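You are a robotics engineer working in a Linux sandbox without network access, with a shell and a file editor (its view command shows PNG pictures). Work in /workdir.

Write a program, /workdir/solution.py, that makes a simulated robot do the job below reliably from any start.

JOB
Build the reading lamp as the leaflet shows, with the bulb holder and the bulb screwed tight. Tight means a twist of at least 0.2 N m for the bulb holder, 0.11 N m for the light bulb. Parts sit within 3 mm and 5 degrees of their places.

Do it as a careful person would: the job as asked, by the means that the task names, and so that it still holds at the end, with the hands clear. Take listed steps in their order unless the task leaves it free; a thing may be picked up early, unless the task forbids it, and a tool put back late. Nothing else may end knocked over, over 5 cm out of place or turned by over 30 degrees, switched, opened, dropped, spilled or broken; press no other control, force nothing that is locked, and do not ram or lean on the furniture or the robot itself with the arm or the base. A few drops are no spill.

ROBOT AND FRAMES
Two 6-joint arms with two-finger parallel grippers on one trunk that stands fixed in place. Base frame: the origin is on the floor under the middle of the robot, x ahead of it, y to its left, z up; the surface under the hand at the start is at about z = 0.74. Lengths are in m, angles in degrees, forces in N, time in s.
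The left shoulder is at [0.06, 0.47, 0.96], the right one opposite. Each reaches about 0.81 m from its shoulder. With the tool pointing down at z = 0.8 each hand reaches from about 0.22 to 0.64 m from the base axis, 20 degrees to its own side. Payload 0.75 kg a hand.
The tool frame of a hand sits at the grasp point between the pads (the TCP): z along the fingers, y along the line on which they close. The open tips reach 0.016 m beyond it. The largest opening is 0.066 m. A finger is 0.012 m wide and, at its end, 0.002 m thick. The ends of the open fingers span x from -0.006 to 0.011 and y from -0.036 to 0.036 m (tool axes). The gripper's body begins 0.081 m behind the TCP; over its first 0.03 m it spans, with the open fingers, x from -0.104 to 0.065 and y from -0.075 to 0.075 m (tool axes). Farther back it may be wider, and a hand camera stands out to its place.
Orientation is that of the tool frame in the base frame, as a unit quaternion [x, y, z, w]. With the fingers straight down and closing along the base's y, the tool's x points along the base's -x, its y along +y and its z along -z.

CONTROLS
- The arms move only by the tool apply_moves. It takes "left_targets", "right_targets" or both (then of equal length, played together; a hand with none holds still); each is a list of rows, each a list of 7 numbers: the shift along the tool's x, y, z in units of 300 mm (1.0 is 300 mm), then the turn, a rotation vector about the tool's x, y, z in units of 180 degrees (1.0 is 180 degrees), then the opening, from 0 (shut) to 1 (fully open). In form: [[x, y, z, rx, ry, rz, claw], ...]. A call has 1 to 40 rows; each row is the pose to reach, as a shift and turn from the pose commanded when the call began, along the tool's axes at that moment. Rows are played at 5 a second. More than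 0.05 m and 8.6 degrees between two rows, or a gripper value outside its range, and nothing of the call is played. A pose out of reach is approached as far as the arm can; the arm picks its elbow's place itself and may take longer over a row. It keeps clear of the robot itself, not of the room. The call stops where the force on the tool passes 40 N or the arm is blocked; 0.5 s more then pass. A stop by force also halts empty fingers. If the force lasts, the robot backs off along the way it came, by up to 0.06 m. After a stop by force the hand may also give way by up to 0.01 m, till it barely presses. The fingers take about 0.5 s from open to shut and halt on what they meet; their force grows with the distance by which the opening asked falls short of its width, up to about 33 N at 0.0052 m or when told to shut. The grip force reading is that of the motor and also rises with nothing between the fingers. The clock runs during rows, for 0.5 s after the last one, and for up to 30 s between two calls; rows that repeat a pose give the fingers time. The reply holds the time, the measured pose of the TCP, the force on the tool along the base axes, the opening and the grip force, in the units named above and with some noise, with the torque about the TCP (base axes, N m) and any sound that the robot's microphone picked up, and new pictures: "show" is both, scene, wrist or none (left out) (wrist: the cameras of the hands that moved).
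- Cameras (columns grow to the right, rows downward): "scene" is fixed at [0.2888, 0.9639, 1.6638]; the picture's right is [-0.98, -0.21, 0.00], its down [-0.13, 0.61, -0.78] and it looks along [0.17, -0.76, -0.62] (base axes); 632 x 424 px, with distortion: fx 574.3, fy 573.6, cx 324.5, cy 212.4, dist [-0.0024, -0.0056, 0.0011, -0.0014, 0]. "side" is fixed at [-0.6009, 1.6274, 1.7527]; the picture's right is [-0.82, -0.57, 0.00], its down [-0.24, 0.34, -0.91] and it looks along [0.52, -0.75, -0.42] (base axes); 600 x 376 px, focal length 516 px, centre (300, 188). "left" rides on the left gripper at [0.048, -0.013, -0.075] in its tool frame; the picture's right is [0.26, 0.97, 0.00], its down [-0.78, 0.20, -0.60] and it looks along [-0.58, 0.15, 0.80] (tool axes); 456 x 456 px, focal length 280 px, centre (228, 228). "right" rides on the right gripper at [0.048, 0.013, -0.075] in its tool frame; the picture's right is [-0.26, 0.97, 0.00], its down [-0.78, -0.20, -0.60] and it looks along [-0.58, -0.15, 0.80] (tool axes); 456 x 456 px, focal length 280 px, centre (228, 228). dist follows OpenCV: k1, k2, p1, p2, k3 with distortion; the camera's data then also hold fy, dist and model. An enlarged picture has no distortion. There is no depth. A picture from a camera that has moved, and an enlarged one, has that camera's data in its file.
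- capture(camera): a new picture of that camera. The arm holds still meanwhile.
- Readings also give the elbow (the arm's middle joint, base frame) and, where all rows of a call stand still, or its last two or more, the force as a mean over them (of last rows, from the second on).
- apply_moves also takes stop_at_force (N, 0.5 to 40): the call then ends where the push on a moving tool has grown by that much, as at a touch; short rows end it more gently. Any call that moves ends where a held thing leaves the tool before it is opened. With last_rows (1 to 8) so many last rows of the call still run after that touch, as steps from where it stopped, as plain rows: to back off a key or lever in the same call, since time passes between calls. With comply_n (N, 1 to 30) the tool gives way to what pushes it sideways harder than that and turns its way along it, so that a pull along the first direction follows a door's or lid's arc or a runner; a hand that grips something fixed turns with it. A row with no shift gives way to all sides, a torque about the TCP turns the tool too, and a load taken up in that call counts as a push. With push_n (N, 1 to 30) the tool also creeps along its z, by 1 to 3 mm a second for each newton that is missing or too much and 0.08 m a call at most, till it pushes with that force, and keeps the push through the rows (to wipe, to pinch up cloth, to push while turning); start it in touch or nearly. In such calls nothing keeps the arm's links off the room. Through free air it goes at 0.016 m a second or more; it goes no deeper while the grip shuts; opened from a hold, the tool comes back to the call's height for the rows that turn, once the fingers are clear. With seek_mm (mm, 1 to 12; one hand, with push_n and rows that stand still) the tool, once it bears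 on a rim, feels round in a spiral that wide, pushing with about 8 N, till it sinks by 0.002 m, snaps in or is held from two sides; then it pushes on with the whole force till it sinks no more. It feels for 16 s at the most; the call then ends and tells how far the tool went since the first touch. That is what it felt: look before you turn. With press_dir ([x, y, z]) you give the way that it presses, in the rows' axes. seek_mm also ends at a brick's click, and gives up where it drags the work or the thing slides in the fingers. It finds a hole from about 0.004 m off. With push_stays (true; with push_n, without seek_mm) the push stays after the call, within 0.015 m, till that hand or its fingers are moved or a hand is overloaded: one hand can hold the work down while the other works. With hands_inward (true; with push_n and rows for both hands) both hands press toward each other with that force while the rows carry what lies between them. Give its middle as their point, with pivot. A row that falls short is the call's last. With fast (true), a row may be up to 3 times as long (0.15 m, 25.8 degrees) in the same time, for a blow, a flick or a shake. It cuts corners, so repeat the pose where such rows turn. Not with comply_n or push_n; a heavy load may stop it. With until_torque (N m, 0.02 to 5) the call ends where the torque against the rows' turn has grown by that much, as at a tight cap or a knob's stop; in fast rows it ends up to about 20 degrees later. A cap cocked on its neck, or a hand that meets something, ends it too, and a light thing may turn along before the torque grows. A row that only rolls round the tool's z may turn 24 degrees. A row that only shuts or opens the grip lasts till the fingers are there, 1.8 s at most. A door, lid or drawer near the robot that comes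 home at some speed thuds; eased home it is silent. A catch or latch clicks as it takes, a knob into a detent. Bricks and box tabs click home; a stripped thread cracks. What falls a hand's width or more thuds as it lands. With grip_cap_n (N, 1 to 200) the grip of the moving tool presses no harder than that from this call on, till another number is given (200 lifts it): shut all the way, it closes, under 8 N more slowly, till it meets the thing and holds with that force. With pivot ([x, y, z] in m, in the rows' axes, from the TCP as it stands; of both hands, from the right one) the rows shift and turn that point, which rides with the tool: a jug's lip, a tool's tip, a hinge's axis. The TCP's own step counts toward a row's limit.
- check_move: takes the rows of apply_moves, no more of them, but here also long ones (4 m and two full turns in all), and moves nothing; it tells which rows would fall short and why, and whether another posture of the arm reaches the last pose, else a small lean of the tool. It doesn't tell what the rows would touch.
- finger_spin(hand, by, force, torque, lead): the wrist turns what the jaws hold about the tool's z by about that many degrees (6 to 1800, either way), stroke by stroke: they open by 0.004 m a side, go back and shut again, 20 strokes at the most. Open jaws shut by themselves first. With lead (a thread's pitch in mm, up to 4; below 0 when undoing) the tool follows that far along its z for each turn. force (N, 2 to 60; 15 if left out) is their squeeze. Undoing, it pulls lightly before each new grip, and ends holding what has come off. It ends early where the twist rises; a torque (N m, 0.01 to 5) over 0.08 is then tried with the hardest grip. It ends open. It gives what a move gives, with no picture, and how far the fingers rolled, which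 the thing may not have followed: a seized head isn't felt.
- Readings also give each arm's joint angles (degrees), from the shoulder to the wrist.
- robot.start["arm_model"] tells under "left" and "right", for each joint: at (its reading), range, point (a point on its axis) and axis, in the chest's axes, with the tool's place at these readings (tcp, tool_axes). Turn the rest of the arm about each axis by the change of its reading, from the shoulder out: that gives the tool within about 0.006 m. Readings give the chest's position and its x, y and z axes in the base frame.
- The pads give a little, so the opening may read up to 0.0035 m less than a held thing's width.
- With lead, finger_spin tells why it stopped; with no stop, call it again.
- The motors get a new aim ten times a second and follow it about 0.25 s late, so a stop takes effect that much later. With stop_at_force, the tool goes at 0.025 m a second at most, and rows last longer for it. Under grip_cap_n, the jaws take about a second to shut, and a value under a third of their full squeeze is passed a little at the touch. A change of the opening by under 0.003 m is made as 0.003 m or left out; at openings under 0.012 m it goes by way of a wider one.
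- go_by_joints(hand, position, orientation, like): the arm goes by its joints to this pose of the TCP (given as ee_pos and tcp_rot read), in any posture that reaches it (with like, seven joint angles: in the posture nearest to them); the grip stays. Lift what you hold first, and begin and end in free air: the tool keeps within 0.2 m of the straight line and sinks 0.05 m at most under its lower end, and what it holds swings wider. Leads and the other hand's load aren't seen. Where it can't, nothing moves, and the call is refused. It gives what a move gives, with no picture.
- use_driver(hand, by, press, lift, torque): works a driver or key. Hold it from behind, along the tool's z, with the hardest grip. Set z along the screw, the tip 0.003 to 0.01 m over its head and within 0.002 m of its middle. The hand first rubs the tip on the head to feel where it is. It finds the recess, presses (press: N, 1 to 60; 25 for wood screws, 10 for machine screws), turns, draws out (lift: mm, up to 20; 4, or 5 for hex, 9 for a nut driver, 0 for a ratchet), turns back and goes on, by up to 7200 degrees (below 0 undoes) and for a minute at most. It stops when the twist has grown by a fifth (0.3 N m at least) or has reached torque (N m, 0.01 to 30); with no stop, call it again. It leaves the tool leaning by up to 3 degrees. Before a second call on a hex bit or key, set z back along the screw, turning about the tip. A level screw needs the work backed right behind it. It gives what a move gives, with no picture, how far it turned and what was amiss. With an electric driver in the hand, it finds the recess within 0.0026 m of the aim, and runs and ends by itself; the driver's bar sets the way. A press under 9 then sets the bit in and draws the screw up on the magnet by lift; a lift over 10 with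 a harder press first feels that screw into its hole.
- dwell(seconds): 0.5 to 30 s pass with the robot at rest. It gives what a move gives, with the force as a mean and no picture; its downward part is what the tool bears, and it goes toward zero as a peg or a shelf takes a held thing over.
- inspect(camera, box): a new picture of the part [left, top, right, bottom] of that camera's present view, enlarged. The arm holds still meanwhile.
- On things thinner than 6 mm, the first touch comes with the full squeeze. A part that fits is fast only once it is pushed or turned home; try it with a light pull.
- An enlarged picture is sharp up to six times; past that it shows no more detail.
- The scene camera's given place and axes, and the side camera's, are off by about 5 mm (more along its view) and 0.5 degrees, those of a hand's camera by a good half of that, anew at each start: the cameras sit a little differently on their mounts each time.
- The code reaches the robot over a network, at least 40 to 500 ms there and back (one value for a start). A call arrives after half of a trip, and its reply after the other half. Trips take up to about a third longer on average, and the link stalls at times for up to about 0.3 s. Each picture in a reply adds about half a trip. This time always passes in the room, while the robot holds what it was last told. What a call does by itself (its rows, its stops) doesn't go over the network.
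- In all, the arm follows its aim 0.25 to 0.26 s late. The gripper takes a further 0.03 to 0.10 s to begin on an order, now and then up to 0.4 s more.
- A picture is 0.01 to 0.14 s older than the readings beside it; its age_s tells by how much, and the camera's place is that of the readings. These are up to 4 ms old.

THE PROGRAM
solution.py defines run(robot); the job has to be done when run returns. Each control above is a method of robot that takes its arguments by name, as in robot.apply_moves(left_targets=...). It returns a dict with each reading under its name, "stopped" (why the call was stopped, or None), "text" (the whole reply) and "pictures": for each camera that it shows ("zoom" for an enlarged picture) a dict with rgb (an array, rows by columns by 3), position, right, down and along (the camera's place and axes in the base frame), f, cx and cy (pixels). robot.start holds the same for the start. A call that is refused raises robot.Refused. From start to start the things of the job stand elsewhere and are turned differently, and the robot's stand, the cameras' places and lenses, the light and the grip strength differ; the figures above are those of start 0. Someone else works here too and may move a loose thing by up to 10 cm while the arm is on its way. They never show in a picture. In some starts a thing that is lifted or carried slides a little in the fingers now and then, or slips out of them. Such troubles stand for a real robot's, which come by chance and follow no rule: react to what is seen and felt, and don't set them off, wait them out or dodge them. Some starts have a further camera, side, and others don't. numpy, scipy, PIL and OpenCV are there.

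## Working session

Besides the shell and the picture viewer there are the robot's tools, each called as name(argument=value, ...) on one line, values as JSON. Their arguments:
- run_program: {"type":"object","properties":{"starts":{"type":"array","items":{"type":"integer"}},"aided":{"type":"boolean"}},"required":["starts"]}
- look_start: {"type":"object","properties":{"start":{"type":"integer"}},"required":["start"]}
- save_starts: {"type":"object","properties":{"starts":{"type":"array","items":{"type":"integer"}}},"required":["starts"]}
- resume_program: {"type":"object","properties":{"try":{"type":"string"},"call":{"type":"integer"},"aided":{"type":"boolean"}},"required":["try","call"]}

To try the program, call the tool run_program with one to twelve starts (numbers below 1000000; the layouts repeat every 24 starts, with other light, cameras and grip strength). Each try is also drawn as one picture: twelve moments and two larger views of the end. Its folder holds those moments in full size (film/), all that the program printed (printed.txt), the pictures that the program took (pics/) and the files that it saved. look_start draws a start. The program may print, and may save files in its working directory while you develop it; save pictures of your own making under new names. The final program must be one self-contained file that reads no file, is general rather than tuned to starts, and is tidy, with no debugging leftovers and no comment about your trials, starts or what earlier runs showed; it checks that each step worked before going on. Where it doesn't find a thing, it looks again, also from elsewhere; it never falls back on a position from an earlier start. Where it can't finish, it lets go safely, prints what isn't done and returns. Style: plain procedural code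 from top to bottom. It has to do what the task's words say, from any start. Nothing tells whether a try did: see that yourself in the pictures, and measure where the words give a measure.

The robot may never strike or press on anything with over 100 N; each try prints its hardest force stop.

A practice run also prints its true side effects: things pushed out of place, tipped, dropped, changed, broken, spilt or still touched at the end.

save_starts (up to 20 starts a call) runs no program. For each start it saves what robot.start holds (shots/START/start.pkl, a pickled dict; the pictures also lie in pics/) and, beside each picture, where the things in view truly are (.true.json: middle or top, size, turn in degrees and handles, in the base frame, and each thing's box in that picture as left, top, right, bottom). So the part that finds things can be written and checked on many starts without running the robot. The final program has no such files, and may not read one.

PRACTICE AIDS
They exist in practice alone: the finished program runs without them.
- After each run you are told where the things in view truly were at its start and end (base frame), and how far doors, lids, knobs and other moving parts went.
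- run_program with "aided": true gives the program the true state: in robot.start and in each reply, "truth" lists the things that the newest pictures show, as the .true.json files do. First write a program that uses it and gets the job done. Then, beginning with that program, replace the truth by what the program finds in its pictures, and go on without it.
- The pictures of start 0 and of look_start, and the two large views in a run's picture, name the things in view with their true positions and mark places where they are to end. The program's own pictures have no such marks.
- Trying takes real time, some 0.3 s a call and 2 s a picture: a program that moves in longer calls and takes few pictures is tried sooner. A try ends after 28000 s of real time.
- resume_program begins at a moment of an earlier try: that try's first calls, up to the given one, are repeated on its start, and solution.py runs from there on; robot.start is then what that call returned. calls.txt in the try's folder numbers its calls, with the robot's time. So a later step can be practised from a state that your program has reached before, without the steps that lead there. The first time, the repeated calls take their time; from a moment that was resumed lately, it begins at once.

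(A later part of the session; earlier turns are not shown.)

run_program(starts=[1,8], aided=true)

```text
start 1: the program ran to its end; ended at 1176 s after 596 calls; force stops 0; side effects: none; picture: runs/026_start1/film.png
truly, at the start (base frame, m): lamp foot middle [0.549, -0.116, 0.823], turned -97.0 degrees; brass collar middle [0.548, 0.183, 0.752], turned -7.0 degrees; cherry ball middle [0.658, 0.261, 0.764], turned -7.0 degrees; brass ring middle [0.449, 0.195, 0.751], turned -7.0 degrees; marble drum middle [0.647, 0.171, 0.758], turned -7.0 degrees; brass ring middle [0.559, 0.273, 0.751], turned -7.0 degrees; cherry cone middle [0.46, 0.285, 0.76], turned -7.0 degrees; brass dish middle [0.458, -0.332, 0.753], turned 2.0 degrees; opal sleeve middle [0.538, -0.328, 0.794], turned 2.0 degrees; lamp shade middle [0.653, -0.374, 0.775], turned 2.0 degrees; bulb holder middle [0.537, -0.429, 0.763], turned 2.0 degrees; light bulb middle [0.472, -0.431, 0.779], turned 2.0 degrees; grey shade tray middle [0.575, -0.377, 0.752], turned -88.0 degrees
truly, at the end (base frame, m): lamp foot middle [0.301, -0.102, 0.823], turned -87.0 degrees; brass collar middle [0.301, -0.102, 0.776], turned -68.0 degrees; cherry ball middle [0.301, -0.102, 0.8], turned -71.0 degrees; brass ring middle [0.301, -0.102, 0.823], turned -56.0 degrees; marble drum middle [0.301, -0.101, 0.84], turned -67.0 degrees; brass ring middle [0.301, -0.102, 0.858], turned -74.0 degrees; cherry cone middle [0.3, -0.102, 0.877], turned -74.0 degrees; brass dish middle [0.301, -0.101, 0.898], turned 10.0 degrees; opal sleeve middle [0.538, -0.328, 0.794], turned 2.0 degrees; lamp shade middle [0.653, -0.374, 0.775], turned 2.0 degrees; bulb holder middle [0.301, -0.102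, 0.912], turned -5.0 degrees; light bulb middle [0.472, -0.431, 0.779], turned 2.0 degrees; divider middle [0.385, 0.543, 0.784], turned -90.0 degrees; brass finial middle [0.275, 0.53, 0.754], turned 0.0 degrees; divider middle [0.385, 0.591, 0.784], turned -90.0 degrees; brass finial middle [0.275, 0.58, 0.754], turned 0.0 degrees
 #311 lamp 0.603 [ 0.2855 -0.0838  0.9103] [ 0.0977 -0.7775]
  #313 held holder 0.6232 [-0.0004 -0.      0.0001] tilt [ 0.1894 -0.9645] 0.0251
  #313 lamp 0.6125 [ 0.2853 -0.0839  0.9102] [ 0.3202 -0.5365]
  #316 in 0.0065 0.007
  #324 stroke [ 0.    0.   -0.02  0.    0.    0.    0.    0.   -0.01] [-0.0012  0.0033 -0.0003]
  #329 regrip 0.7146 [ 0.2863 -0.0844  0.9033] [ 0.0021 -0.0033  0.0004] [ 0.2215 -0.5235]
  #346 stroke [ 0.    0.02 -0.03  0.03 -0.05 -0.01 -0.02  0.    0.02  0.01  0.   -0.01  0.    0.    0.01 -0.01] [-0.0002  0.0011 -0.0008]
  #351 regrip 0.7075 [ 0.2875 -0.0851  0.9027] [ 0.0014 -0.0019  0.001 ] [-0.0149 -0.9521]
  #370 stroke [ 0.   -0.03 -0.03  0.   -0.04 -0.04 -0.01 -0.03 -0.03  0.05 -0.02  0.04  0.02  0.07  0.03  0.01] [-0.0002  0.0003 -0.001 ]
  #375 regrip 0.693 [ 0.289  -0.0863  0.9019] [ 0.0018 -0.0014  0.0009] [-0.1877 -0.7301]
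  #394 stroke [ 0.   -0.03  0.   -0.01 -0.05 -0.03 -0.02  0.02  0.03  0.04  0.01  0.05  0.04  0.01 -0.03  0.07] [-0.0004  0.0003 -0.0013]
  #399 regrip 0.718 [ 0.2901 -0.0877  0.9007] [ 0.0017 -0.0016  0.0009] [ 0.149  -0.8014]
  #417 stroke [ 0.    0.02  0.   -0.01 -0.03  0.02  0.02 -0.02  0.04  0.    0.02  0.   -0.01 -0.03  0.01  0.05] [ 0.0009  0.0003 -0.0006]
  #422 regrip 0.6924 [ 0.2916 -0.0897  0.8998] [ 0.0004 -0.0023  0.0006] [ 0.6218 -0.1096]
  #443 stroke [ 0.    0.04  0.03 -0.02  0.03 -0.04  0.   -0.02 -0.02  0.01  0.06  0.01  0.02  0.    0.02  0.02] [ 0.001 -0.001 -0.001]
  #448 regrip 0.7192 [ 0.2942 -0.0921  0.8991] [ 0.0014 -0.0013  0.0011] [ 0.3064 -0.3833]
  #472 stroke [ 0.   -0.01  0.01 -0.05 -0.01  0.05 -0.03  0.08  0.06  0.15  0.14  0.37  0.23  0.22  0.12  0.2   0.25 -0.01] [-0.0056 -0.0012 -0.002 ]
  #477 regrip 0.2628 [ 0.2888 -0.0938  0.8936] [ 0.0006 -0.0001 -0.0028] [0.7821 0.4932]
  #489 [stopped] apply_moves stopped in row 1 (right hand): the held thing left the tool; the commanded pose is now the measured one
  #489 AGAIN the right arm stopped in row 1 (right hand): the held thing left the tool; the commanded pose is now the measured one
  #489 DROP at [ 0.2871 -0.0949  0.8933]
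  #491 TRUE {'name': 'bulb holder', 'centre': [0.302, -0.114, 0.915], 'yaw': 9.0, 'tilt': 4, 'foot_top_z': [0.897, 0.933]}
  #513 refit holder 0.0152 0.1105 [ 0.3692 -0.0434  0.7451] [-0.0144 -0.0002 -0.0009]
  #513 AGAIN the holder is no longer where it was seen
  #542 AGAIN the holder cannot be found
  #568 AGAIN the holder cannot be found
  #594 AGAIN the holder cannot be found
TROUBLE gave up

start 8: the program ran to its end; ended at 1392 s after 732 calls; force stops 0; side effects: none; picture: runs/026_start8/film.png
truly, at the start (base frame, m): lamp foot middle [0.551, -0.093, 0.823], turned -83.0 degrees; brass collar middle [0.559, 0.18, 0.752], turned 5.0 degrees; cherry ball middle [0.65, 0.278, 0.764], turned 5.0 degrees; brass ring middle [0.46, 0.17, 0.751], turned 5.0 degrees; marble drum middle [0.659, 0.189, 0.758], turned 5.0 degrees; brass ring middle [0.551, 0.269, 0.751], turned 5.0 degrees; cherry cone middle [0.451, 0.26, 0.76], turned 5.0 degrees; brass dish middle [0.451, -0.337, 0.753], turned 4.0 degrees; opal sleeve middle [0.531, -0.331, 0.794], turned 4.0 degrees; lamp shade middle [0.647, -0.374, 0.775], turned 4.0 degrees; bulb holder middle [0.532, -0.431, 0.763], turned 4.0 degrees; light bulb middle [0.467, -0.436, 0.779], turned 4.0 degrees; grey bead tray middle [0.555, 0.224, 0.747], turned -85.0 degrees; grey shade tray middle [0.569, -0.379, 0.752], turned -86.0 degrees
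truly, at the end (base frame, m): lamp foot middle [0.309, -0.094, 0.823], turned -55.0 degrees; brass collar middle [0.309, -0.094, 0.776], turned -34.0 degrees; cherry ball middle [0.308, -0.093, 0.8], turned -49.0 degrees; brass ring middle [0.309, -0.094, 0.823], turned -29.0 degrees; marble drum middle [0.308, -0.094, 0.84], turned -43.0 degrees; brass ring middle [0.308, -0.094, 0.858], turned -47.0 degrees; cherry cone middle [0.308, -0.094, 0.877], turned -43.0 degrees; brass dish middle [0.308, -0.094, 0.898], turned 29.0 degrees; opal sleeve middle [0.308, -0.094, 0.943], turned 45.0 degrees; lamp shade middle [0.308, -0.094, 0.991], turned 52.0 degrees; bulb holder middle [0.309, -0.094, 0.912], turned 21.0 degrees; light bulb middle [0.309, -0.094, 0.944], turned 47.0 degrees; divider middle [0.385, 0.543, 0.784], turned -90.0 degrees; divider middle [0.385, 0.591, 0.784], turned -90.0 degrees; spindle middle [0.495, 0.54, 0.796], turned 0.0 degrees; spindle middle [0.495, 0.59, 0.796], turned 0.0 degrees
  0.02  0.03  0.11  0.13  0.21] [-0.0034  0.0029 -0.001 ]
  #635 regrip 0.7733 [ 0.3036 -0.0957  0.9157] [ 0.0036 -0.0034  0.0006] [ 0.1696 -0.1128]
  #640 stroke [0.   0.51] [-0.0007  0.0007 -0.0003]
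  #645 regrip 0.8592 [ 0.304  -0.0961  0.9159] [ 0.0012 -0.0012  0.0005] [ 0.1048 -0.0442]
  #653 stroke [0.   0.46] [-0.0013  0.0006 -0.0005]
  #658 regrip 0.8508 [ 0.3056 -0.0969  0.9158] [ 0.0028 -0.0014  0.0006] [-0.1125  0.1305]
  #663 stroke [0.   0.45] [-0.0009  0.      0.    ]
  #664 screwed bulb [0.02 0.05 0.03 0.03 0.15 0.17 0.15 0.15] 0.03 -0.0003
  #669 TRUE {'name': 'light bulb', 'centre': [0.309, -0.094, 0.945], 'yaw': 47.0, 'tilt': 0, 'foot_top_z': [0.915, 0.974]}
  #669 TRUE {'name': 'lamp foot', 'centre': [0.309, -0.094, 0.823], 'yaw': -55.0, 'tilt': 0, 'foot_top_z': [0.74, 0.907]}
  #669 ===== sleeve
  #673 refit sleeve 0.6157 0.6471 [ 0.5229 -0.3396  0.7452] [-0.0005 -0.0001 -0.0008]
  #675 refit sleeve 0.5479 0.6339 [ 0.5229 -0.3396  0.7449] [ 0.     -0.0001 -0.0002]
  #682 held sleeve 0.7397 [-0.0006 -0.0001  0.0011] tilt [-0.0264  0.3389] 0.0483
  #685 held sleeve 0.7181 [-0.0008 -0.0005  0.0002] tilt [1.2086 1.5197] 0.0483
  #685 lamp 0.7173 [ 0.305  -0.0976  0.9936]
  #687 held sleeve 0.7126 [ 0.0004  0.0001 -0.0001] tilt [-0.1351  0.0583] 0.0483
  #687 lamp 0.7333 [ 0.3044 -0.0978  0.9732] [-0.2478  0.0744]
  #690 held sleeve 0.723 [-0.0003 -0.0003 -0.0003] tilt [-0.1183  0.1924] 0.0483
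  #690 lamp 0.6858 [ 0.3049 -0.098   0.9063] [-0.4903 -0.205 ]
  #697 in 0.012 0.01
  #702 TRUE {'name': 'opal sleeve', 'centre': [0.308, -0.094, 0.943], 'yaw': 45.0, 'tilt': 0, 'foot_top_z': [0.895, 0.991]}
  #702 TRUE {'name': 'lamp foot', 'centre': [0.309, -0.094, 0.823], 'yaw': -55.0, 'tilt': 0, 'foot_top_z': [0.74, 0.907]}
  #702 ===== shade
  #706 refit shade 0.6236 0.7132 [ 0.6381 -0.3849  0.7467] [-0.0013 -0.0003  0.0007]
  #708 refit shade 0.5302 0.6355 [ 0.6383 -0.3851  0.7462] [ 0.0002 -0.0002 -0.0005]
  #714 held shade 0.6647 [ 0.0002 -0.      0.0001] tilt [0.6226 0.1533] 0.0189
  #717 held shade 0.571 [-0.0017 -0.0011 -0.0008] tilt [0.0797 0.1907] 0.0189
  #717 lamp 0.6493 [ 0.3044 -0.0982  1.0197]
  #719 held shade 0.6192 [0.0019 0.0012 0.0011] tilt [-0.1806 -0.1717] 0.0189
  #726 shade 0.2351
  #731 TRUE {'name': 'lamp shade', 'centre': [0.308, -0.094, 0.991], 'yaw': 52.0, 'tilt': 0, 'foot_top_z': [0.963, 1.02]}
  #731 TRUE {'name': 'lamp foot', 'centre': [0.309, -0.094, 0.823], 'yaw': -55.0, 'tilt': 0, 'foot_top_z': [0.74, 0.907]}
DONE
```

```bash
cd /workdir; grep -n -A200 "===== holder" runs/026_start8/printed.txt | cut -c1-210 | grep -v "held\|refit" | head -60; grep -h "AGAIN\|Again\|stopped\|DROP" runs/026_start*/printed.txt | cut -c1-150; head -8 runs/026_start8/printed.txt
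```

```text
105:  #306 ===== holder
110-  #323 lamp 0.6864 [ 0.3042 -0.0947  0.9464]
112-  #325 lamp 0.6382 [ 0.3047 -0.0946  0.9068] [-0.1028 -0.2089]
114-  #327 lamp 0.6647 [ 0.3046 -0.0946  0.9069] [-0.0775 -0.2081]
115-  #333 in 0.0063 0.007
116-  #341 stroke [ 0.    0.    0.   -0.02  0.    0.   -0.02 -0.04  0.02] [-0.0015  0.0032 -0.0003]
117-  #346 regrip 0.7783 [ 0.3057 -0.0941  0.9001] [ 0.0034 -0.0031  0.0001] [-0.1692 -0.0793]
118-  #363 stroke [ 0.    0.   -0.01  0.    0.05  0.04  0.01  0.04  0.    0.03  0.06  0.03 -0.02  0.   -0.01  0.04] [-0.0028  0.0032 -0.001 ]
119-  #368 regrip 0.707 [ 0.3055 -0.094   0.8992] [ 0.0027 -0.0034  0.001 ] [-0.2366 -0.2682]
120-  #385 stroke [ 0.   -0.04 -0.03  0.   -0.02 -0.03  0.01  0.03  0.07 -0.01  0.04  0.01  0.04  0.03  0.02  0.01] [-0.0026  0.0029 -0.0011]
121-  #390 regrip 0.7184 [ 0.3056 -0.0942  0.8986] [ 0.0029 -0.0033  0.0013] [-0.307  -0.2054]
122-  #408 stroke [ 0.   -0.03 -0.03 -0.04 -0.02  0.01 -0.01 -0.01 -0.02  0.05  0.01  0.    0.01  0.01  0.02  0.  ] [-0.0028  0.0029 -0.0009]
123-  #413 regrip 0.7721 [ 0.3053 -0.0945  0.8977] [ 0.0025 -0.0034  0.0009] [-0.1874 -0.074 ]
124-  #432 stroke [ 0.   -0.04 -0.02  0.01 -0.01  0.03  0.02  0.01  0.04  0.03  0.01 -0.06  0.    0.02 -0.01  0.  ] [-0.0026  0.0029 -0.0009]
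125-  #437 regrip 0.7312 [ 0.3049 -0.095   0.8967] [ 0.0023 -0.0037  0.0007] [0.3223 0.454 ]
126-  #455 stroke [ 0.   -0.01 -0.03 -0.03 -0.02  0.    0.02  0.01  0.01  0.03 -0.01  0.01  0.02 -0.02 -0.01 -0.04] [-0.0027  0.0039 -0.0006]
127-  #460 regrip 0.72 [ 0.3049 -0.0947  0.8957] [ 0.0025 -0.0041  0.0005] [-0.0831  0.1007]
128-  #476 stroke [ 0.   -0.03 -0.02  0.01  0.    0.06  0.1   0.18  0.16  0.23  0.23  0.29  0.19  0.26  0.27] [-0.0041 -0.0007 -0.0014]
129-  #481 regrip 0.7337 [ 0.3047 -0.0949  0.8954] [0.0042 0.0003 0.0016] [-0.0141  0.1553]
130-  #487 stroke [0.   0.44 0.52] [ 0.0006  0.0005 -0.0004]
131-  #488 screwed holder [0.01 0.04 0.04 0.02 0.03 0.02 0.25 0.32] 0.02 0.0002
132-  #493 TRUE {'name': 'bulb holder', 'centre': [0.306, -0.091, 0.912], 'yaw': 32.0, 'tilt': 0, 'foot_top_z': [0.895, 0.929]}
133-  #493 TRUE {'name': 'lamp foot', 'centre': [0.306, -0.091, 0.823], 'yaw': -53.0, 'tilt': 0, 'foot_top_z': [0.74, 0.907]}
134-  #493 ===== bulb
139-  #510 lamp 0.6862 [ 0.3034 -0.0949  0.9676]
141-  #512 lamp 0.597 [ 0.3032 -0.0955  0.9293] [-0.02    0.1944]
143-  #514 lamp 0.5856 [ 0.3029 -0.0956  0.9297] [0.1088 0.1313]
144-  #521 in 0.0053 0.0055
145-  #529 stroke [ 0.    0.    0.   -0.03 -0.01 -0.01 -0.03 -0.01  0.05] [-0.001   0.0036 -0.0001]
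146-  #534 regrip 0.8816 [ 0.3045 -0.0949  0.923 ] [ 0.0032 -0.003  -0.0005] [ 0.1365 -0.0947]
147-  #551 stroke [ 0.    0.04  0.01  0.    0.01 -0.01  0.    0.04  0.01  0.04  0.06  0.06  0.03  0.01  0.    0.01] [-0.003   0.0029 -0.0011]
148-  #556 regrip 0.7926 [ 0.3044 -0.0953  0.9216] [ 0.0031 -0.0035  0.0013] [ 0.1878 -0.0095]
149-  #578 stroke [ 0.   -0.04  0.   -0.01  0.01  0.02  0.   -0.01  0.03  0.02  0.05  0.02 -0.01  0.02  0.    0.02] [-0.0035  0.0037 -0.0009]
150-  #583 regrip 0.8293 [ 0.3039 -0.0953  0.9196] [ 0.0032 -0.0041  0.0005] [ 0.1141 -0.1157]
151-  #605 stroke [ 0.   -0.04 -0.03 -0.03  0.02  0.01  0.03 -0.01  0.03  0.04  0.02  0.02  0.05  0.02 -0.01  0.02] [-0.0027  0.0032 -0.0009]
152-  #610 regrip 0.762 [ 0.3037 -0.0954  0.9178] [ 0.0027 -0.0035  0.0007] [ 0.1551 -0.1054]
153-  #630 stroke [ 0.   -0.01 -0.02  0.01  0.02  0.04 -0.05  0.01  0.    0.01 -0.01  0.01  0.02  0.03  0.11  0.13  0.21] [-0.0034  0.0029 -0.001 ]
154-  #635 regrip 0.7733 [ 0.3036 -0.0957  0.9157] [ 0.0036 -0.0034  0.0006] [ 0.1696 -0.1128]
155-  #640 stroke [0.   0.51] [-0.0007  0.0007 -0.0003]
156-  #645 regrip 0.8592 [ 0.304  -0.0961  0.9159] [ 0.0012 -0.0012  0.0005] [ 0.1048 -0.0442]
157-  #653 stroke [0.   0.46] [-0.0013  0.0006 -0.0005]
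158-  #658 regrip 0.8508 [ 0.3056 -0.0969  0.9158] [ 0.0028 -0.0014  0.0006] [-0.1125  0.1305]
159-  #663 stroke [0.   0.45] [-0.0009  0.      0.    ]
160-  #664 screwed bulb [0.02 0.05 0.03 0.03 0.15 0.17 0.15 0.15] 0.03 -0.0003
161-  #669 TRUE {'name': 'light bulb', 'centre': [0.309, -0.094, 0.945], 'yaw': 47.0, 'tilt': 0, 'foot_top_z': [0.915, 0.974]}
162-  #669 TRUE {'name': 'lamp foot', 'centre': [0.309, -0.094, 0.823], 'yaw': -55.0, 'tilt': 0, 'foot_top_z': [0.74, 0.907]}
163-  #669 ===== sleeve
168-  #685 lamp 0.7173 [ 0.305  -0.0976  0.9936]
170-  #687 lamp 0.7333 [ 0.3044 -0.0978  0.9732] [-0.2478  0.0744]
172-  #690 lamp 0.6858 [ 0.3049 -0.098   0.9063] [-0.4903 -0.205 ]
173-  #697 in 0.012 0.01
174-  #702 TRUE {'name': 'opal sleeve', 'centre': [0.308, -0.094, 0.943], 'yaw': 45.0, 'tilt': 0, 'foot_top_z': [0.895, 0.991]}
175-  #702 TRUE {'name': 'lamp foot', 'centre': [0.309, -0.094, 0.823], 'yaw': -55.0, 'tilt': 0, 'foot_top_z': [0.74, 0.907]}
176-  #702 ===== shade
181-  #717 lamp 0.6493 [ 0.3044 -0.0982  1.0197]
183-  #726 shade 0.2351
184-  #731 TRUE {'name': 'lamp shade', 'centre': [0.308, -0.094, 0.991], 'yaw': 52.0, 'tilt': 0, 'foot_top_z': [0.963, 1.02]}
185-  #731 TRUE {'name': 'lamp foot', 'centre': [0.309, -0.094, 0.823], 'yaw': -55.0, 'tilt': 0, 'foot_top_z': [0.74, 0.907]}
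186-DONE
  #197 AGAIN the ring is no longer where it was seen
  #489 [stopped] apply_moves stopped in row 1 (right hand): the held thing left the tool; the commanded pose is now the measured one
  #489 AGAIN the right arm stopped in row 1 (right hand): the held thing left the tool; the commanded pose is now the measured one
  #489 DROP at [ 0.2871 -0.0949  0.8933]
  #513 AGAIN the holder is no longer where it was seen
  #542 AGAIN the holder cannot be found
  #568 AGAIN the holder cannot be found
  #594 AGAIN the holder cannot be found
  #18 left [0.2164 0.3405] [-0.02 -0.28  0.    4.24 -0.29  2.7 ] [ 0.0003 -0.0005 -0.0005] 6
  #35 right [0.1354 0.2428] [-0.   -0.13  0.04  2.33  3.11  0.74] [-0.0002 -0.0011 -0.0003] 5
  #59 foot [ 0.2939 -0.0838  0.7344]
  #64 foot [ 0.296  -0.1002  0.7377]
  #64 ===== collar
  #68 refit collar 0.8743 0.9283 [0.558  0.1711 0.7461] [ 0.0003 -0.0002  0.0001]
  #70 refit collar 0.7573 0.6323 [0.5575 0.1713 0.7468] [-0.0005  0.0003  0.0008]
  #81 held collar 0.7617 [ 0.0005 -0.0007 -0.0003] tilt [-0.0964 -0.1116] 0.0506
```

```bash
cd /workdir; python3 -c "
import cv2
a=cv2.imread('runs/026_start8/film.png'); print(a.shape)
import os; print(sorted(os.listdir('runs/026_start8/film')))
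h=a.shape[0]; cv2.imwrite('dev/a.png',cv2.resize(a[int(h*.55):],None,fx=.7,fy=.7,interpolation=cv2.INTER_AREA))"
```

```text
(1000, 1280, 3)
['00_0s.png', '01_54s.png', '02_107s.png', '03_187s.png', '04_281s.png', '05_384s.png', '06_568s.png', '07_706s.png', '08_875s.png', '09_1073s.png', '10_1254s.png', '11_1392s.png']
```

View /workdir/dev/a.png

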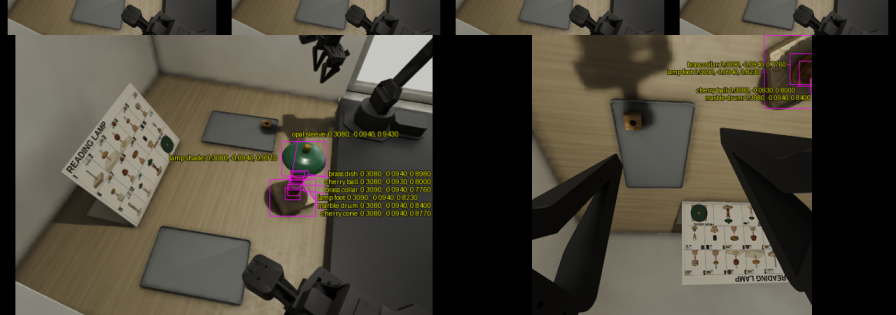

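```bash
cd /workdir; wc -l src/*.py dev/hooks.py dev/e22.py; cat src/00_head.py src/10_kin.py src/20_motion.py
```

```text
   60 src/00_head.py
   85 src/10_kin.py
  145 src/20_motion.py
  223 src/30_vision.py
  149 src/35_search.py
   93 src/40_calib.py
   84 src/45_travel.py
   92 src/50_survey.py
  103 src/60_handling.py
  220 src/70_build.py
   39 dev/hooks.py
   35 dev/e22.py
 1328 total
"""Build the reading lamp of the leaflet.

The arms first calibrate themselves by looking at the parts from several postures. The right hand then
slides the foot to where both hands reach it from above. Part by part, a hand finds the part, picks it
up, measures how it lies in the fingers, and sets it on the lamp; holder and bulb are screwed tight.
"""
import math
from collections import Counter

import cv2
import numpy as np
from scipy.linalg import block_diag
from scipy.spatial import ConvexHull
from scipy.spatial.transform import Rotation

MM = 0.001
UP = np.array([0.0, 0.0, 1.0])
TABLE = 0.74
TRAY = TABLE + 6 * MM
HANDS = ("left", "right")
FULL_OPEN = 0.066
ERRORS = 15  # of an arm: joint offsets (6), the camera's shift and turn (6), the gripper's shift (3)
KINDS = {"left": ["collar", "ball", "ring", "drum", "ring", "cone"], "right": ["dish", "holder", "bulb", "sleeve", "shade"]}

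# The leaflet's order, and the height of each part's underside above the table (mm).
STEPS = [("collar", 30), ("ball", 42.1), ("ring", 78.3), ("drum", 88.4), ("ring", 112.6), ("cone", 122.8), ("dish", 151),
         ("holder", 155), ("bulb", 175.5), ("sleeve", 155), ("shade", 251)]

# Half sections (radius, height in mm) of the round parts, anticlockwise from the underside.
BORE = 5.5
SECTION = {
    "rod": [(0, 30), (5, 30), (5, 155), (4, 156), (4, 166), (3, 167), (0, 167)],
    "collar": [(BORE, 0), (26, 0), (26, 8), (21, 10), (14, 11.5), (BORE, 12)],
    "ball": [(BORE, 0)] + [(22 * math.cos(a), 18 + 22 * math.sin(a)) for a in np.linspace(-0.958, 0.958, 9)] + [(BORE, 36)],
    "ring": [(BORE, 0), (16, 0), (17, 1), (17, 9), (16, 10), (BORE, 10)],
    "drum": [(BORE, 0), (20.5, 0), (22, 1.5), (22, 22.5), (20.5, 24), (BORE, 24)],
    "cone": [(BORE, 0), (21, 0), (21, 11), (12, 28), (BORE, 28)],
    "dish": [(BORE, 0), (29.5, 0), (29.5, 14), (26.5, 14), (26.5, 4), (BORE, 4)],
    "holder": [(0, 0), (12.6, 0), (13, 33), (12, 34), (8.3, 34), (7.3, 33), (7.3, 14), (0, 14)],
    "bulb": [(0, 0), (6.8, 0), (6.8, 14), (9, 14), (12.2, 25), (15.4, 34), (16, 41), (15, 48), (11, 55), (5.4, 58.8), (0, 59)],
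    "sleeve": [(22, 0), (25, 0), (25, 96), (22, 96)],
    "shade": [(0, 0), (66, 0), (63, 7.4), (57, 14), (43, 24.5), (24, 29), (5, 30.6), (5, 39), (10, 40), (10, 54), (7, 57), (0, 57)],
    "slab": [(0, 0), (60, 0), (60, 30), (0, 30)],  # square, not round
}

# A finger in the tool's axes (x, y behind the pad's tip, z in mm): its corners, and the edges that its camera sees.
FINGER = [(-1.3, 0, 16.4), (8.4, 0, 16.4), (-1.3, 1.9, 16.4), (8.4, 1.9, 16.4),
          (-26.4, 6.9, -53.6), (22.4, 6.9, -53.6), (-26.4, 33, -53.6), (22.4, 33, -53.6)]
FINGER_EDGES = [(0, 4, 0.03, 0.5), (0, 1, 0.15, 0.85), (3, 7, 0.03, 0.3)]  # corners, and the stretch between them

# Materials, and their colours as ranges of log(red/green), log(green/blue) and log(green), less those of the table.
MATERIAL = {"collar": "brass", "ring": "brass", "dish": "brass", "ball": "cherry", "cone": "cherry", "drum": "pale",
            "rod": "steel", "slab": "pale", "sleeve": "pale", "bulb": "pale", "holder": "black", "shade": "green"}
COLOUR = {"brass": [[(-0.1, 0.35), (0.35, 1.6), (-1.8, 1)], [(-0.2, 0.2), (-0.2, 1), (0.58, 2)]],
          "cherry": [[(0.2, 0.7), (-0.1, 0.5), (-2.6, -0.6)]], "pale": [[(-0.05, 0.06), (-0.1, 0.1), (-1.2, 0.5)]],
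          "steel": [[(-0.15, 0.02), (-0.25, 0.02), (-1.6, 0.5)]], "black": [[(-0.2, 0.05), (-0.3, 0.05), (-4, -1.4)]],
          "green": [[(-1, -0.3), (-0.05, 0.45), (-2.2, -0.3)]]}
WORK_AREA = np.array([[0.17, -0.66], [0.8, 0.5]])

state = {}


# ---------------------------------------------------------------- kinematics

def unit(v):
    return np.asarray(v, float) / np.linalg.norm(v)


def turned(rotvec):
    return cv2.Rodrigues(np.asarray(rotvec, float))[0]


def turn_of(R):
    return Rotation.from_matrix(R).as_rotvec()


def attitude(azimuth, tilt, roll=0.0):
    """Tool axes with the fingers leaning from straight down toward an azimuth (degrees)."""
    return Rotation.from_euler("ZYZ", [azimuth, 180 - tilt, roll], degrees=True).as_matrix()


def load_arm(start, hand):
    model, real = start["arm_model"][hand], [0, 1, 3, 4, 5, 6]
    chest = np.array(start["chest position"])
    tcp = np.array(model["tcp"]) + chest
    axes = Rotation.from_matrix(np.array(model["tool_axes"]).T).as_matrix()
    camera = start["pictures"][hand]
    return {
        "real": real, "at": np.radians(model["at"])[real], "range": np.radians(model["range"])[real],
        "axis": [unit(model["axis"][j]) for j in real], "point": np.array(model["point"])[real] + chest,
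        "tcp": tcp, "axes": axes,
        "camera_at": axes.T @ (camera["position"] - tcp), "camera_axes": axes.T @ camera_axes(camera),
        "lens": (camera["rgb"].shape[0], camera["f"]), "tint": np.zeros(3, np.float32),
        "errors": np.zeros(ERRORS), "mount": (np.zeros(6), np.eye(6) * 1e5), "opening": 1.0, "command": None, "held": None,
    }


def camera_axes(picture):
    return Rotation.from_matrix(np.array([picture["right"], picture["down"], picture["along"]]).T).as_matrix()


def chain(hand, q):
    """Tool position and axes, joint axes and joint points at the joint angles q."""
    arm = state[hand]
    R, shift, axes, points = np.eye(3), np.zeros(3), [], []
    for axis, point, angle in zip(arm["axis"], arm["point"], q - arm["at"]):
        axes.append(R @ axis)
        points.append(R @ point + shift)
        R = R @ turned(axis * angle)
        shift = points[-1] - R @ point
    return R @ arm["tcp"] + shift, R @ arm["axes"], np.array(axes), np.array(points)


def solve_joints(hand, p, R, q):
    """Joint angles near q that put the tool at p, R."""
    q = np.array(q, float)
    for _ in range(80):
        at, axes_now, axes, points = chain(hand, q)
        miss = np.r_[p - at, turn_of(R @ axes_now.T)]
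        if np.abs(miss).max() < 1e-6:
            break
        J = np.vstack([np.cross(axes, at - points).T, axes.T])
        step = np.linalg.solve(J.T @ J + 1e-6 * np.eye(6), J.T @ miss)
        q += step * min(1.0, 0.3 / np.abs(step).max())
    return q


def true_tool(hand, q, errors=None):
    """Where the tool really is when the joints read q."""
    errors = state[hand]["errors"] if errors is None else errors
    p, R = chain(hand, q + errors[:6])[:2]
    return p + R @ errors[12:], R


def true_joints(hand, p, R, q):
    """The joint readings near q at which the tool really is at p, R."""
    errors = state[hand]["errors"]
    return solve_joints(hand, p - R @ errors[12:], R, q + errors[:6]) - errors[:6]


def true_camera(hand, q, errors=None):
    arm = state[hand]
    errors = arm["errors"] if errors is None else errors
    p, R = true_tool(hand, q, errors)
    return p + R @ (arm["camera_at"] + errors[6:9]), R @ turned(errors[9:12]) @ arm["camera_axes"]


# ---------------------------------------------------------------- moving

class Trouble(Exception):
    """A step that cannot be finished as planned."""


# Half width of each joint's friction band (the shoulder's grows with its load), and the joints' stiffness (N m/rad).
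FRICTION = np.radians([0.17, 1.2, 0.42, 0.15, 0.22, 0.2])
STIFFNESS = np.array([140, 190, 210, 30, 40, 14])


def call(name, **arguments):
    reply = getattr(state["robot"], name)(**arguments)
    state["reading"].update({key: value for key, value in reply.items() if key != "pictures"})
    return reply


def joints(hand):
    """The joint angles as read, refined by the finer reading of the tool's pose."""
    reading = state["reading"]
    coarse = np.radians(reading[hand + "_joint angles"])[state[hand]["real"]]
    R = Rotation.from_quat(reading[hand + "_tcp_rot"]).as_matrix()
    return solve_joints(hand, np.array(reading[hand + "_ee_pos"]), R, coarse)


def tool(hand):
    return true_tool(hand, joints(hand))


def opening(hand):
    return state["reading"][hand + "_gripper_width"]


def bearing(hand, p):
    """The azimuth of p as seen from the hand's shoulder."""
    away = np.asarray(p) - state[hand]["point"][1]
    return math.degrees(math.atan2(away[1], away[0]))


def heading(azimuth):
    return np.array([math.cos(math.radians(azimuth)), math.sin(math.radians(azimuth)), 0])


def posture(hand, p, R):
    """Joint readings that put the tool at p, R with the elbow up, or None if that is out of easy reach."""
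    arm = state[hand]
    wrist = p - 0.2 * R[:, 2]
    if np.linalg.norm(wrist - arm["point"][1]) > 0.594:
        return None
    for pitch in (70, -30):
        q = np.radians([bearing(hand, wrist) * arm["axis"][0][2], 20, 85, 0, pitch, 0])
        _, R0, axes, _ = chain(hand, q)
        q[5] = turn_of(R @ R0.T) @ axes[5]
        q = (true_joints(hand, p, R, q) + np.pi) % (2 * np.pi) - np.pi
        inside = (q > arm["range"][:, 0] + 0.07).all() and (q < arm["range"][:, 1] - 0.07).all()
        if inside and abs(q[3]) < np.radians(100) and np.linalg.norm(true_tool(hand, q)[0] - p) < MM:
            return q
    return None


def sag_and_friction(hand, q):
    """What to add to the command against gravity, and against friction in the way of motion."""
    p, R, axes, points = chain(hand, q)
    weights = [((points[1] + points[2]) / 2, 7.8), ((points[2] + points[4]) / 2, 7.8), (p - 0.13 * R[:, 2], 8.8)]
    shoulder, elbow = (sum(np.cross(at - points[j], -weight * UP) @ axes[j] for at, weight in weights[j - 1:]) for j in (1, 2))
    return -np.radians([0, 0.19 * shoulder, 0.09 * elbow, 0, 0, 0]), FRICTION * [1, 0.45 + 0.07 * abs(shoulder), 1, 1, 1, 1]


def holding_at(hand, q, push=0.0):
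    """The joint command that keeps the arm at q, pressing down with a force (N)."""
    p, _, axes, points = chain(hand, q)
    return q + sag_and_friction(hand, q)[0] - np.cross(axes, p - points) @ UP * push / STIFFNESS


def heed(hand, reply):
    """After a stop the robot holds the hand where it is."""
    if reply["stopped"]:
        state[hand]["command"] = chain(hand, holding_at(hand, joints(hand)))[:2]
        raise Trouble(f"the {hand} arm {reply['stopped']}")


def play(hand, commands):
    """Send joint commands as rows, and keep track of the commanded pose."""
    arm = state[hand]
    for first in range(0, len(commands), 40):
        p0, R0 = arm["command"]
        poses = [chain(hand, q)[:2] for q in commands[first:first + 40]]
        rows = [np.r_[R0.T @ (p - p0) / 0.3, turn_of(R0.T @ R) / np.pi, arm["opening"]].tolist() for p, R in poses]
        reply = call("apply_moves", **{hand + "_targets": rows})
        arm["command"] = poses[-1]
        heed(hand, reply)


def swing_to(hand, q):
    """Go through free air by the joints; this also makes the commanded pose known exactly."""
    p, R = chain(hand, holding_at(hand, q))[:2]
    reply = call("go_by_joints", hand=hand, position=p.tolist(), orientation=Rotation.from_matrix(R).as_quat().tolist(),
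                 like=np.insert(np.degrees(q), 2, 0).tolist())
    state[hand]["command"] = p, R
    heed(hand, reply)


def glide(hand, p, R=None, step=0.012):
    """Go along a straight line, leading each moving joint by its friction and easing off at the end."""
    path = [joints(hand)]
    p0, R0 = true_tool(hand, path[0])
    turn = np.zeros(3) if R is None else turn_of(R @ R0.T)
    count = math.ceil(1.57 * max(np.linalg.norm(p - p0) / step, np.degrees(np.linalg.norm(turn)) / 4.5)) + 1
    for share in 0.5 - 0.5 * np.cos(np.pi * np.arange(1, count + 1) / count):
        path.append(true_joints(hand, p0 + (p - p0) * share, turned(turn * share) @ R0, path[-1]))
    commands = []
    for i in range(1, count + 1):
        sag, friction = sag_and_friction(hand, path[i])
        way = np.clip((path[min(count, i + 2)] - path[max(0, i - 3)]) / np.radians(0.06), -1, 1)
        commands.append(path[i] + sag + friction * way)
    play(hand, commands + commands[-1:] * 2 + [path[-1] + sag])


def settle(hand, p, R, across=0.5 * MM, along=1.2 * MM, tries=6):
    """Glide to p, R until the hand is there within the given distances, sideways and in height."""
    for _ in range(tries):
        miss = tool(hand)[0] - p
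        if math.hypot(miss[0], miss[1]) < across and abs(miss[2]) < along and np.linalg.norm(turn_of(R @ tool(hand)[1].T)) < 0.02:
            return
        glide(hand, p, R)


def turn_about(hand, q, pivot, axis, degrees, lead=0.0, push=0.0):
    """Turn the hand from q about a line, going along it by the lead for each turn; gives the new q."""
    p, R = true_tool(hand, q)
    commands = []
    for share in np.linspace(0, degrees / 360, math.ceil(abs(degrees) / 8) + 1):
        turn = turned(axis * share * 2 * np.pi)
        q = true_joints(hand, pivot + turn @ (p - pivot) + axis * lead * share, turn @ R, q)
        commands.append(holding_at(hand, q, push))
    play(hand, commands)
    return q


def set_opening(hand, width):
    arm = state[hand]
    arm["opening"] = float(np.clip(width / FULL_OPEN, 0, 1))
    heed(hand, call("apply_moves", **{hand + "_targets": [[0, 0, 0, 0, 0, 0, arm["opening"]]] * 3}))
```

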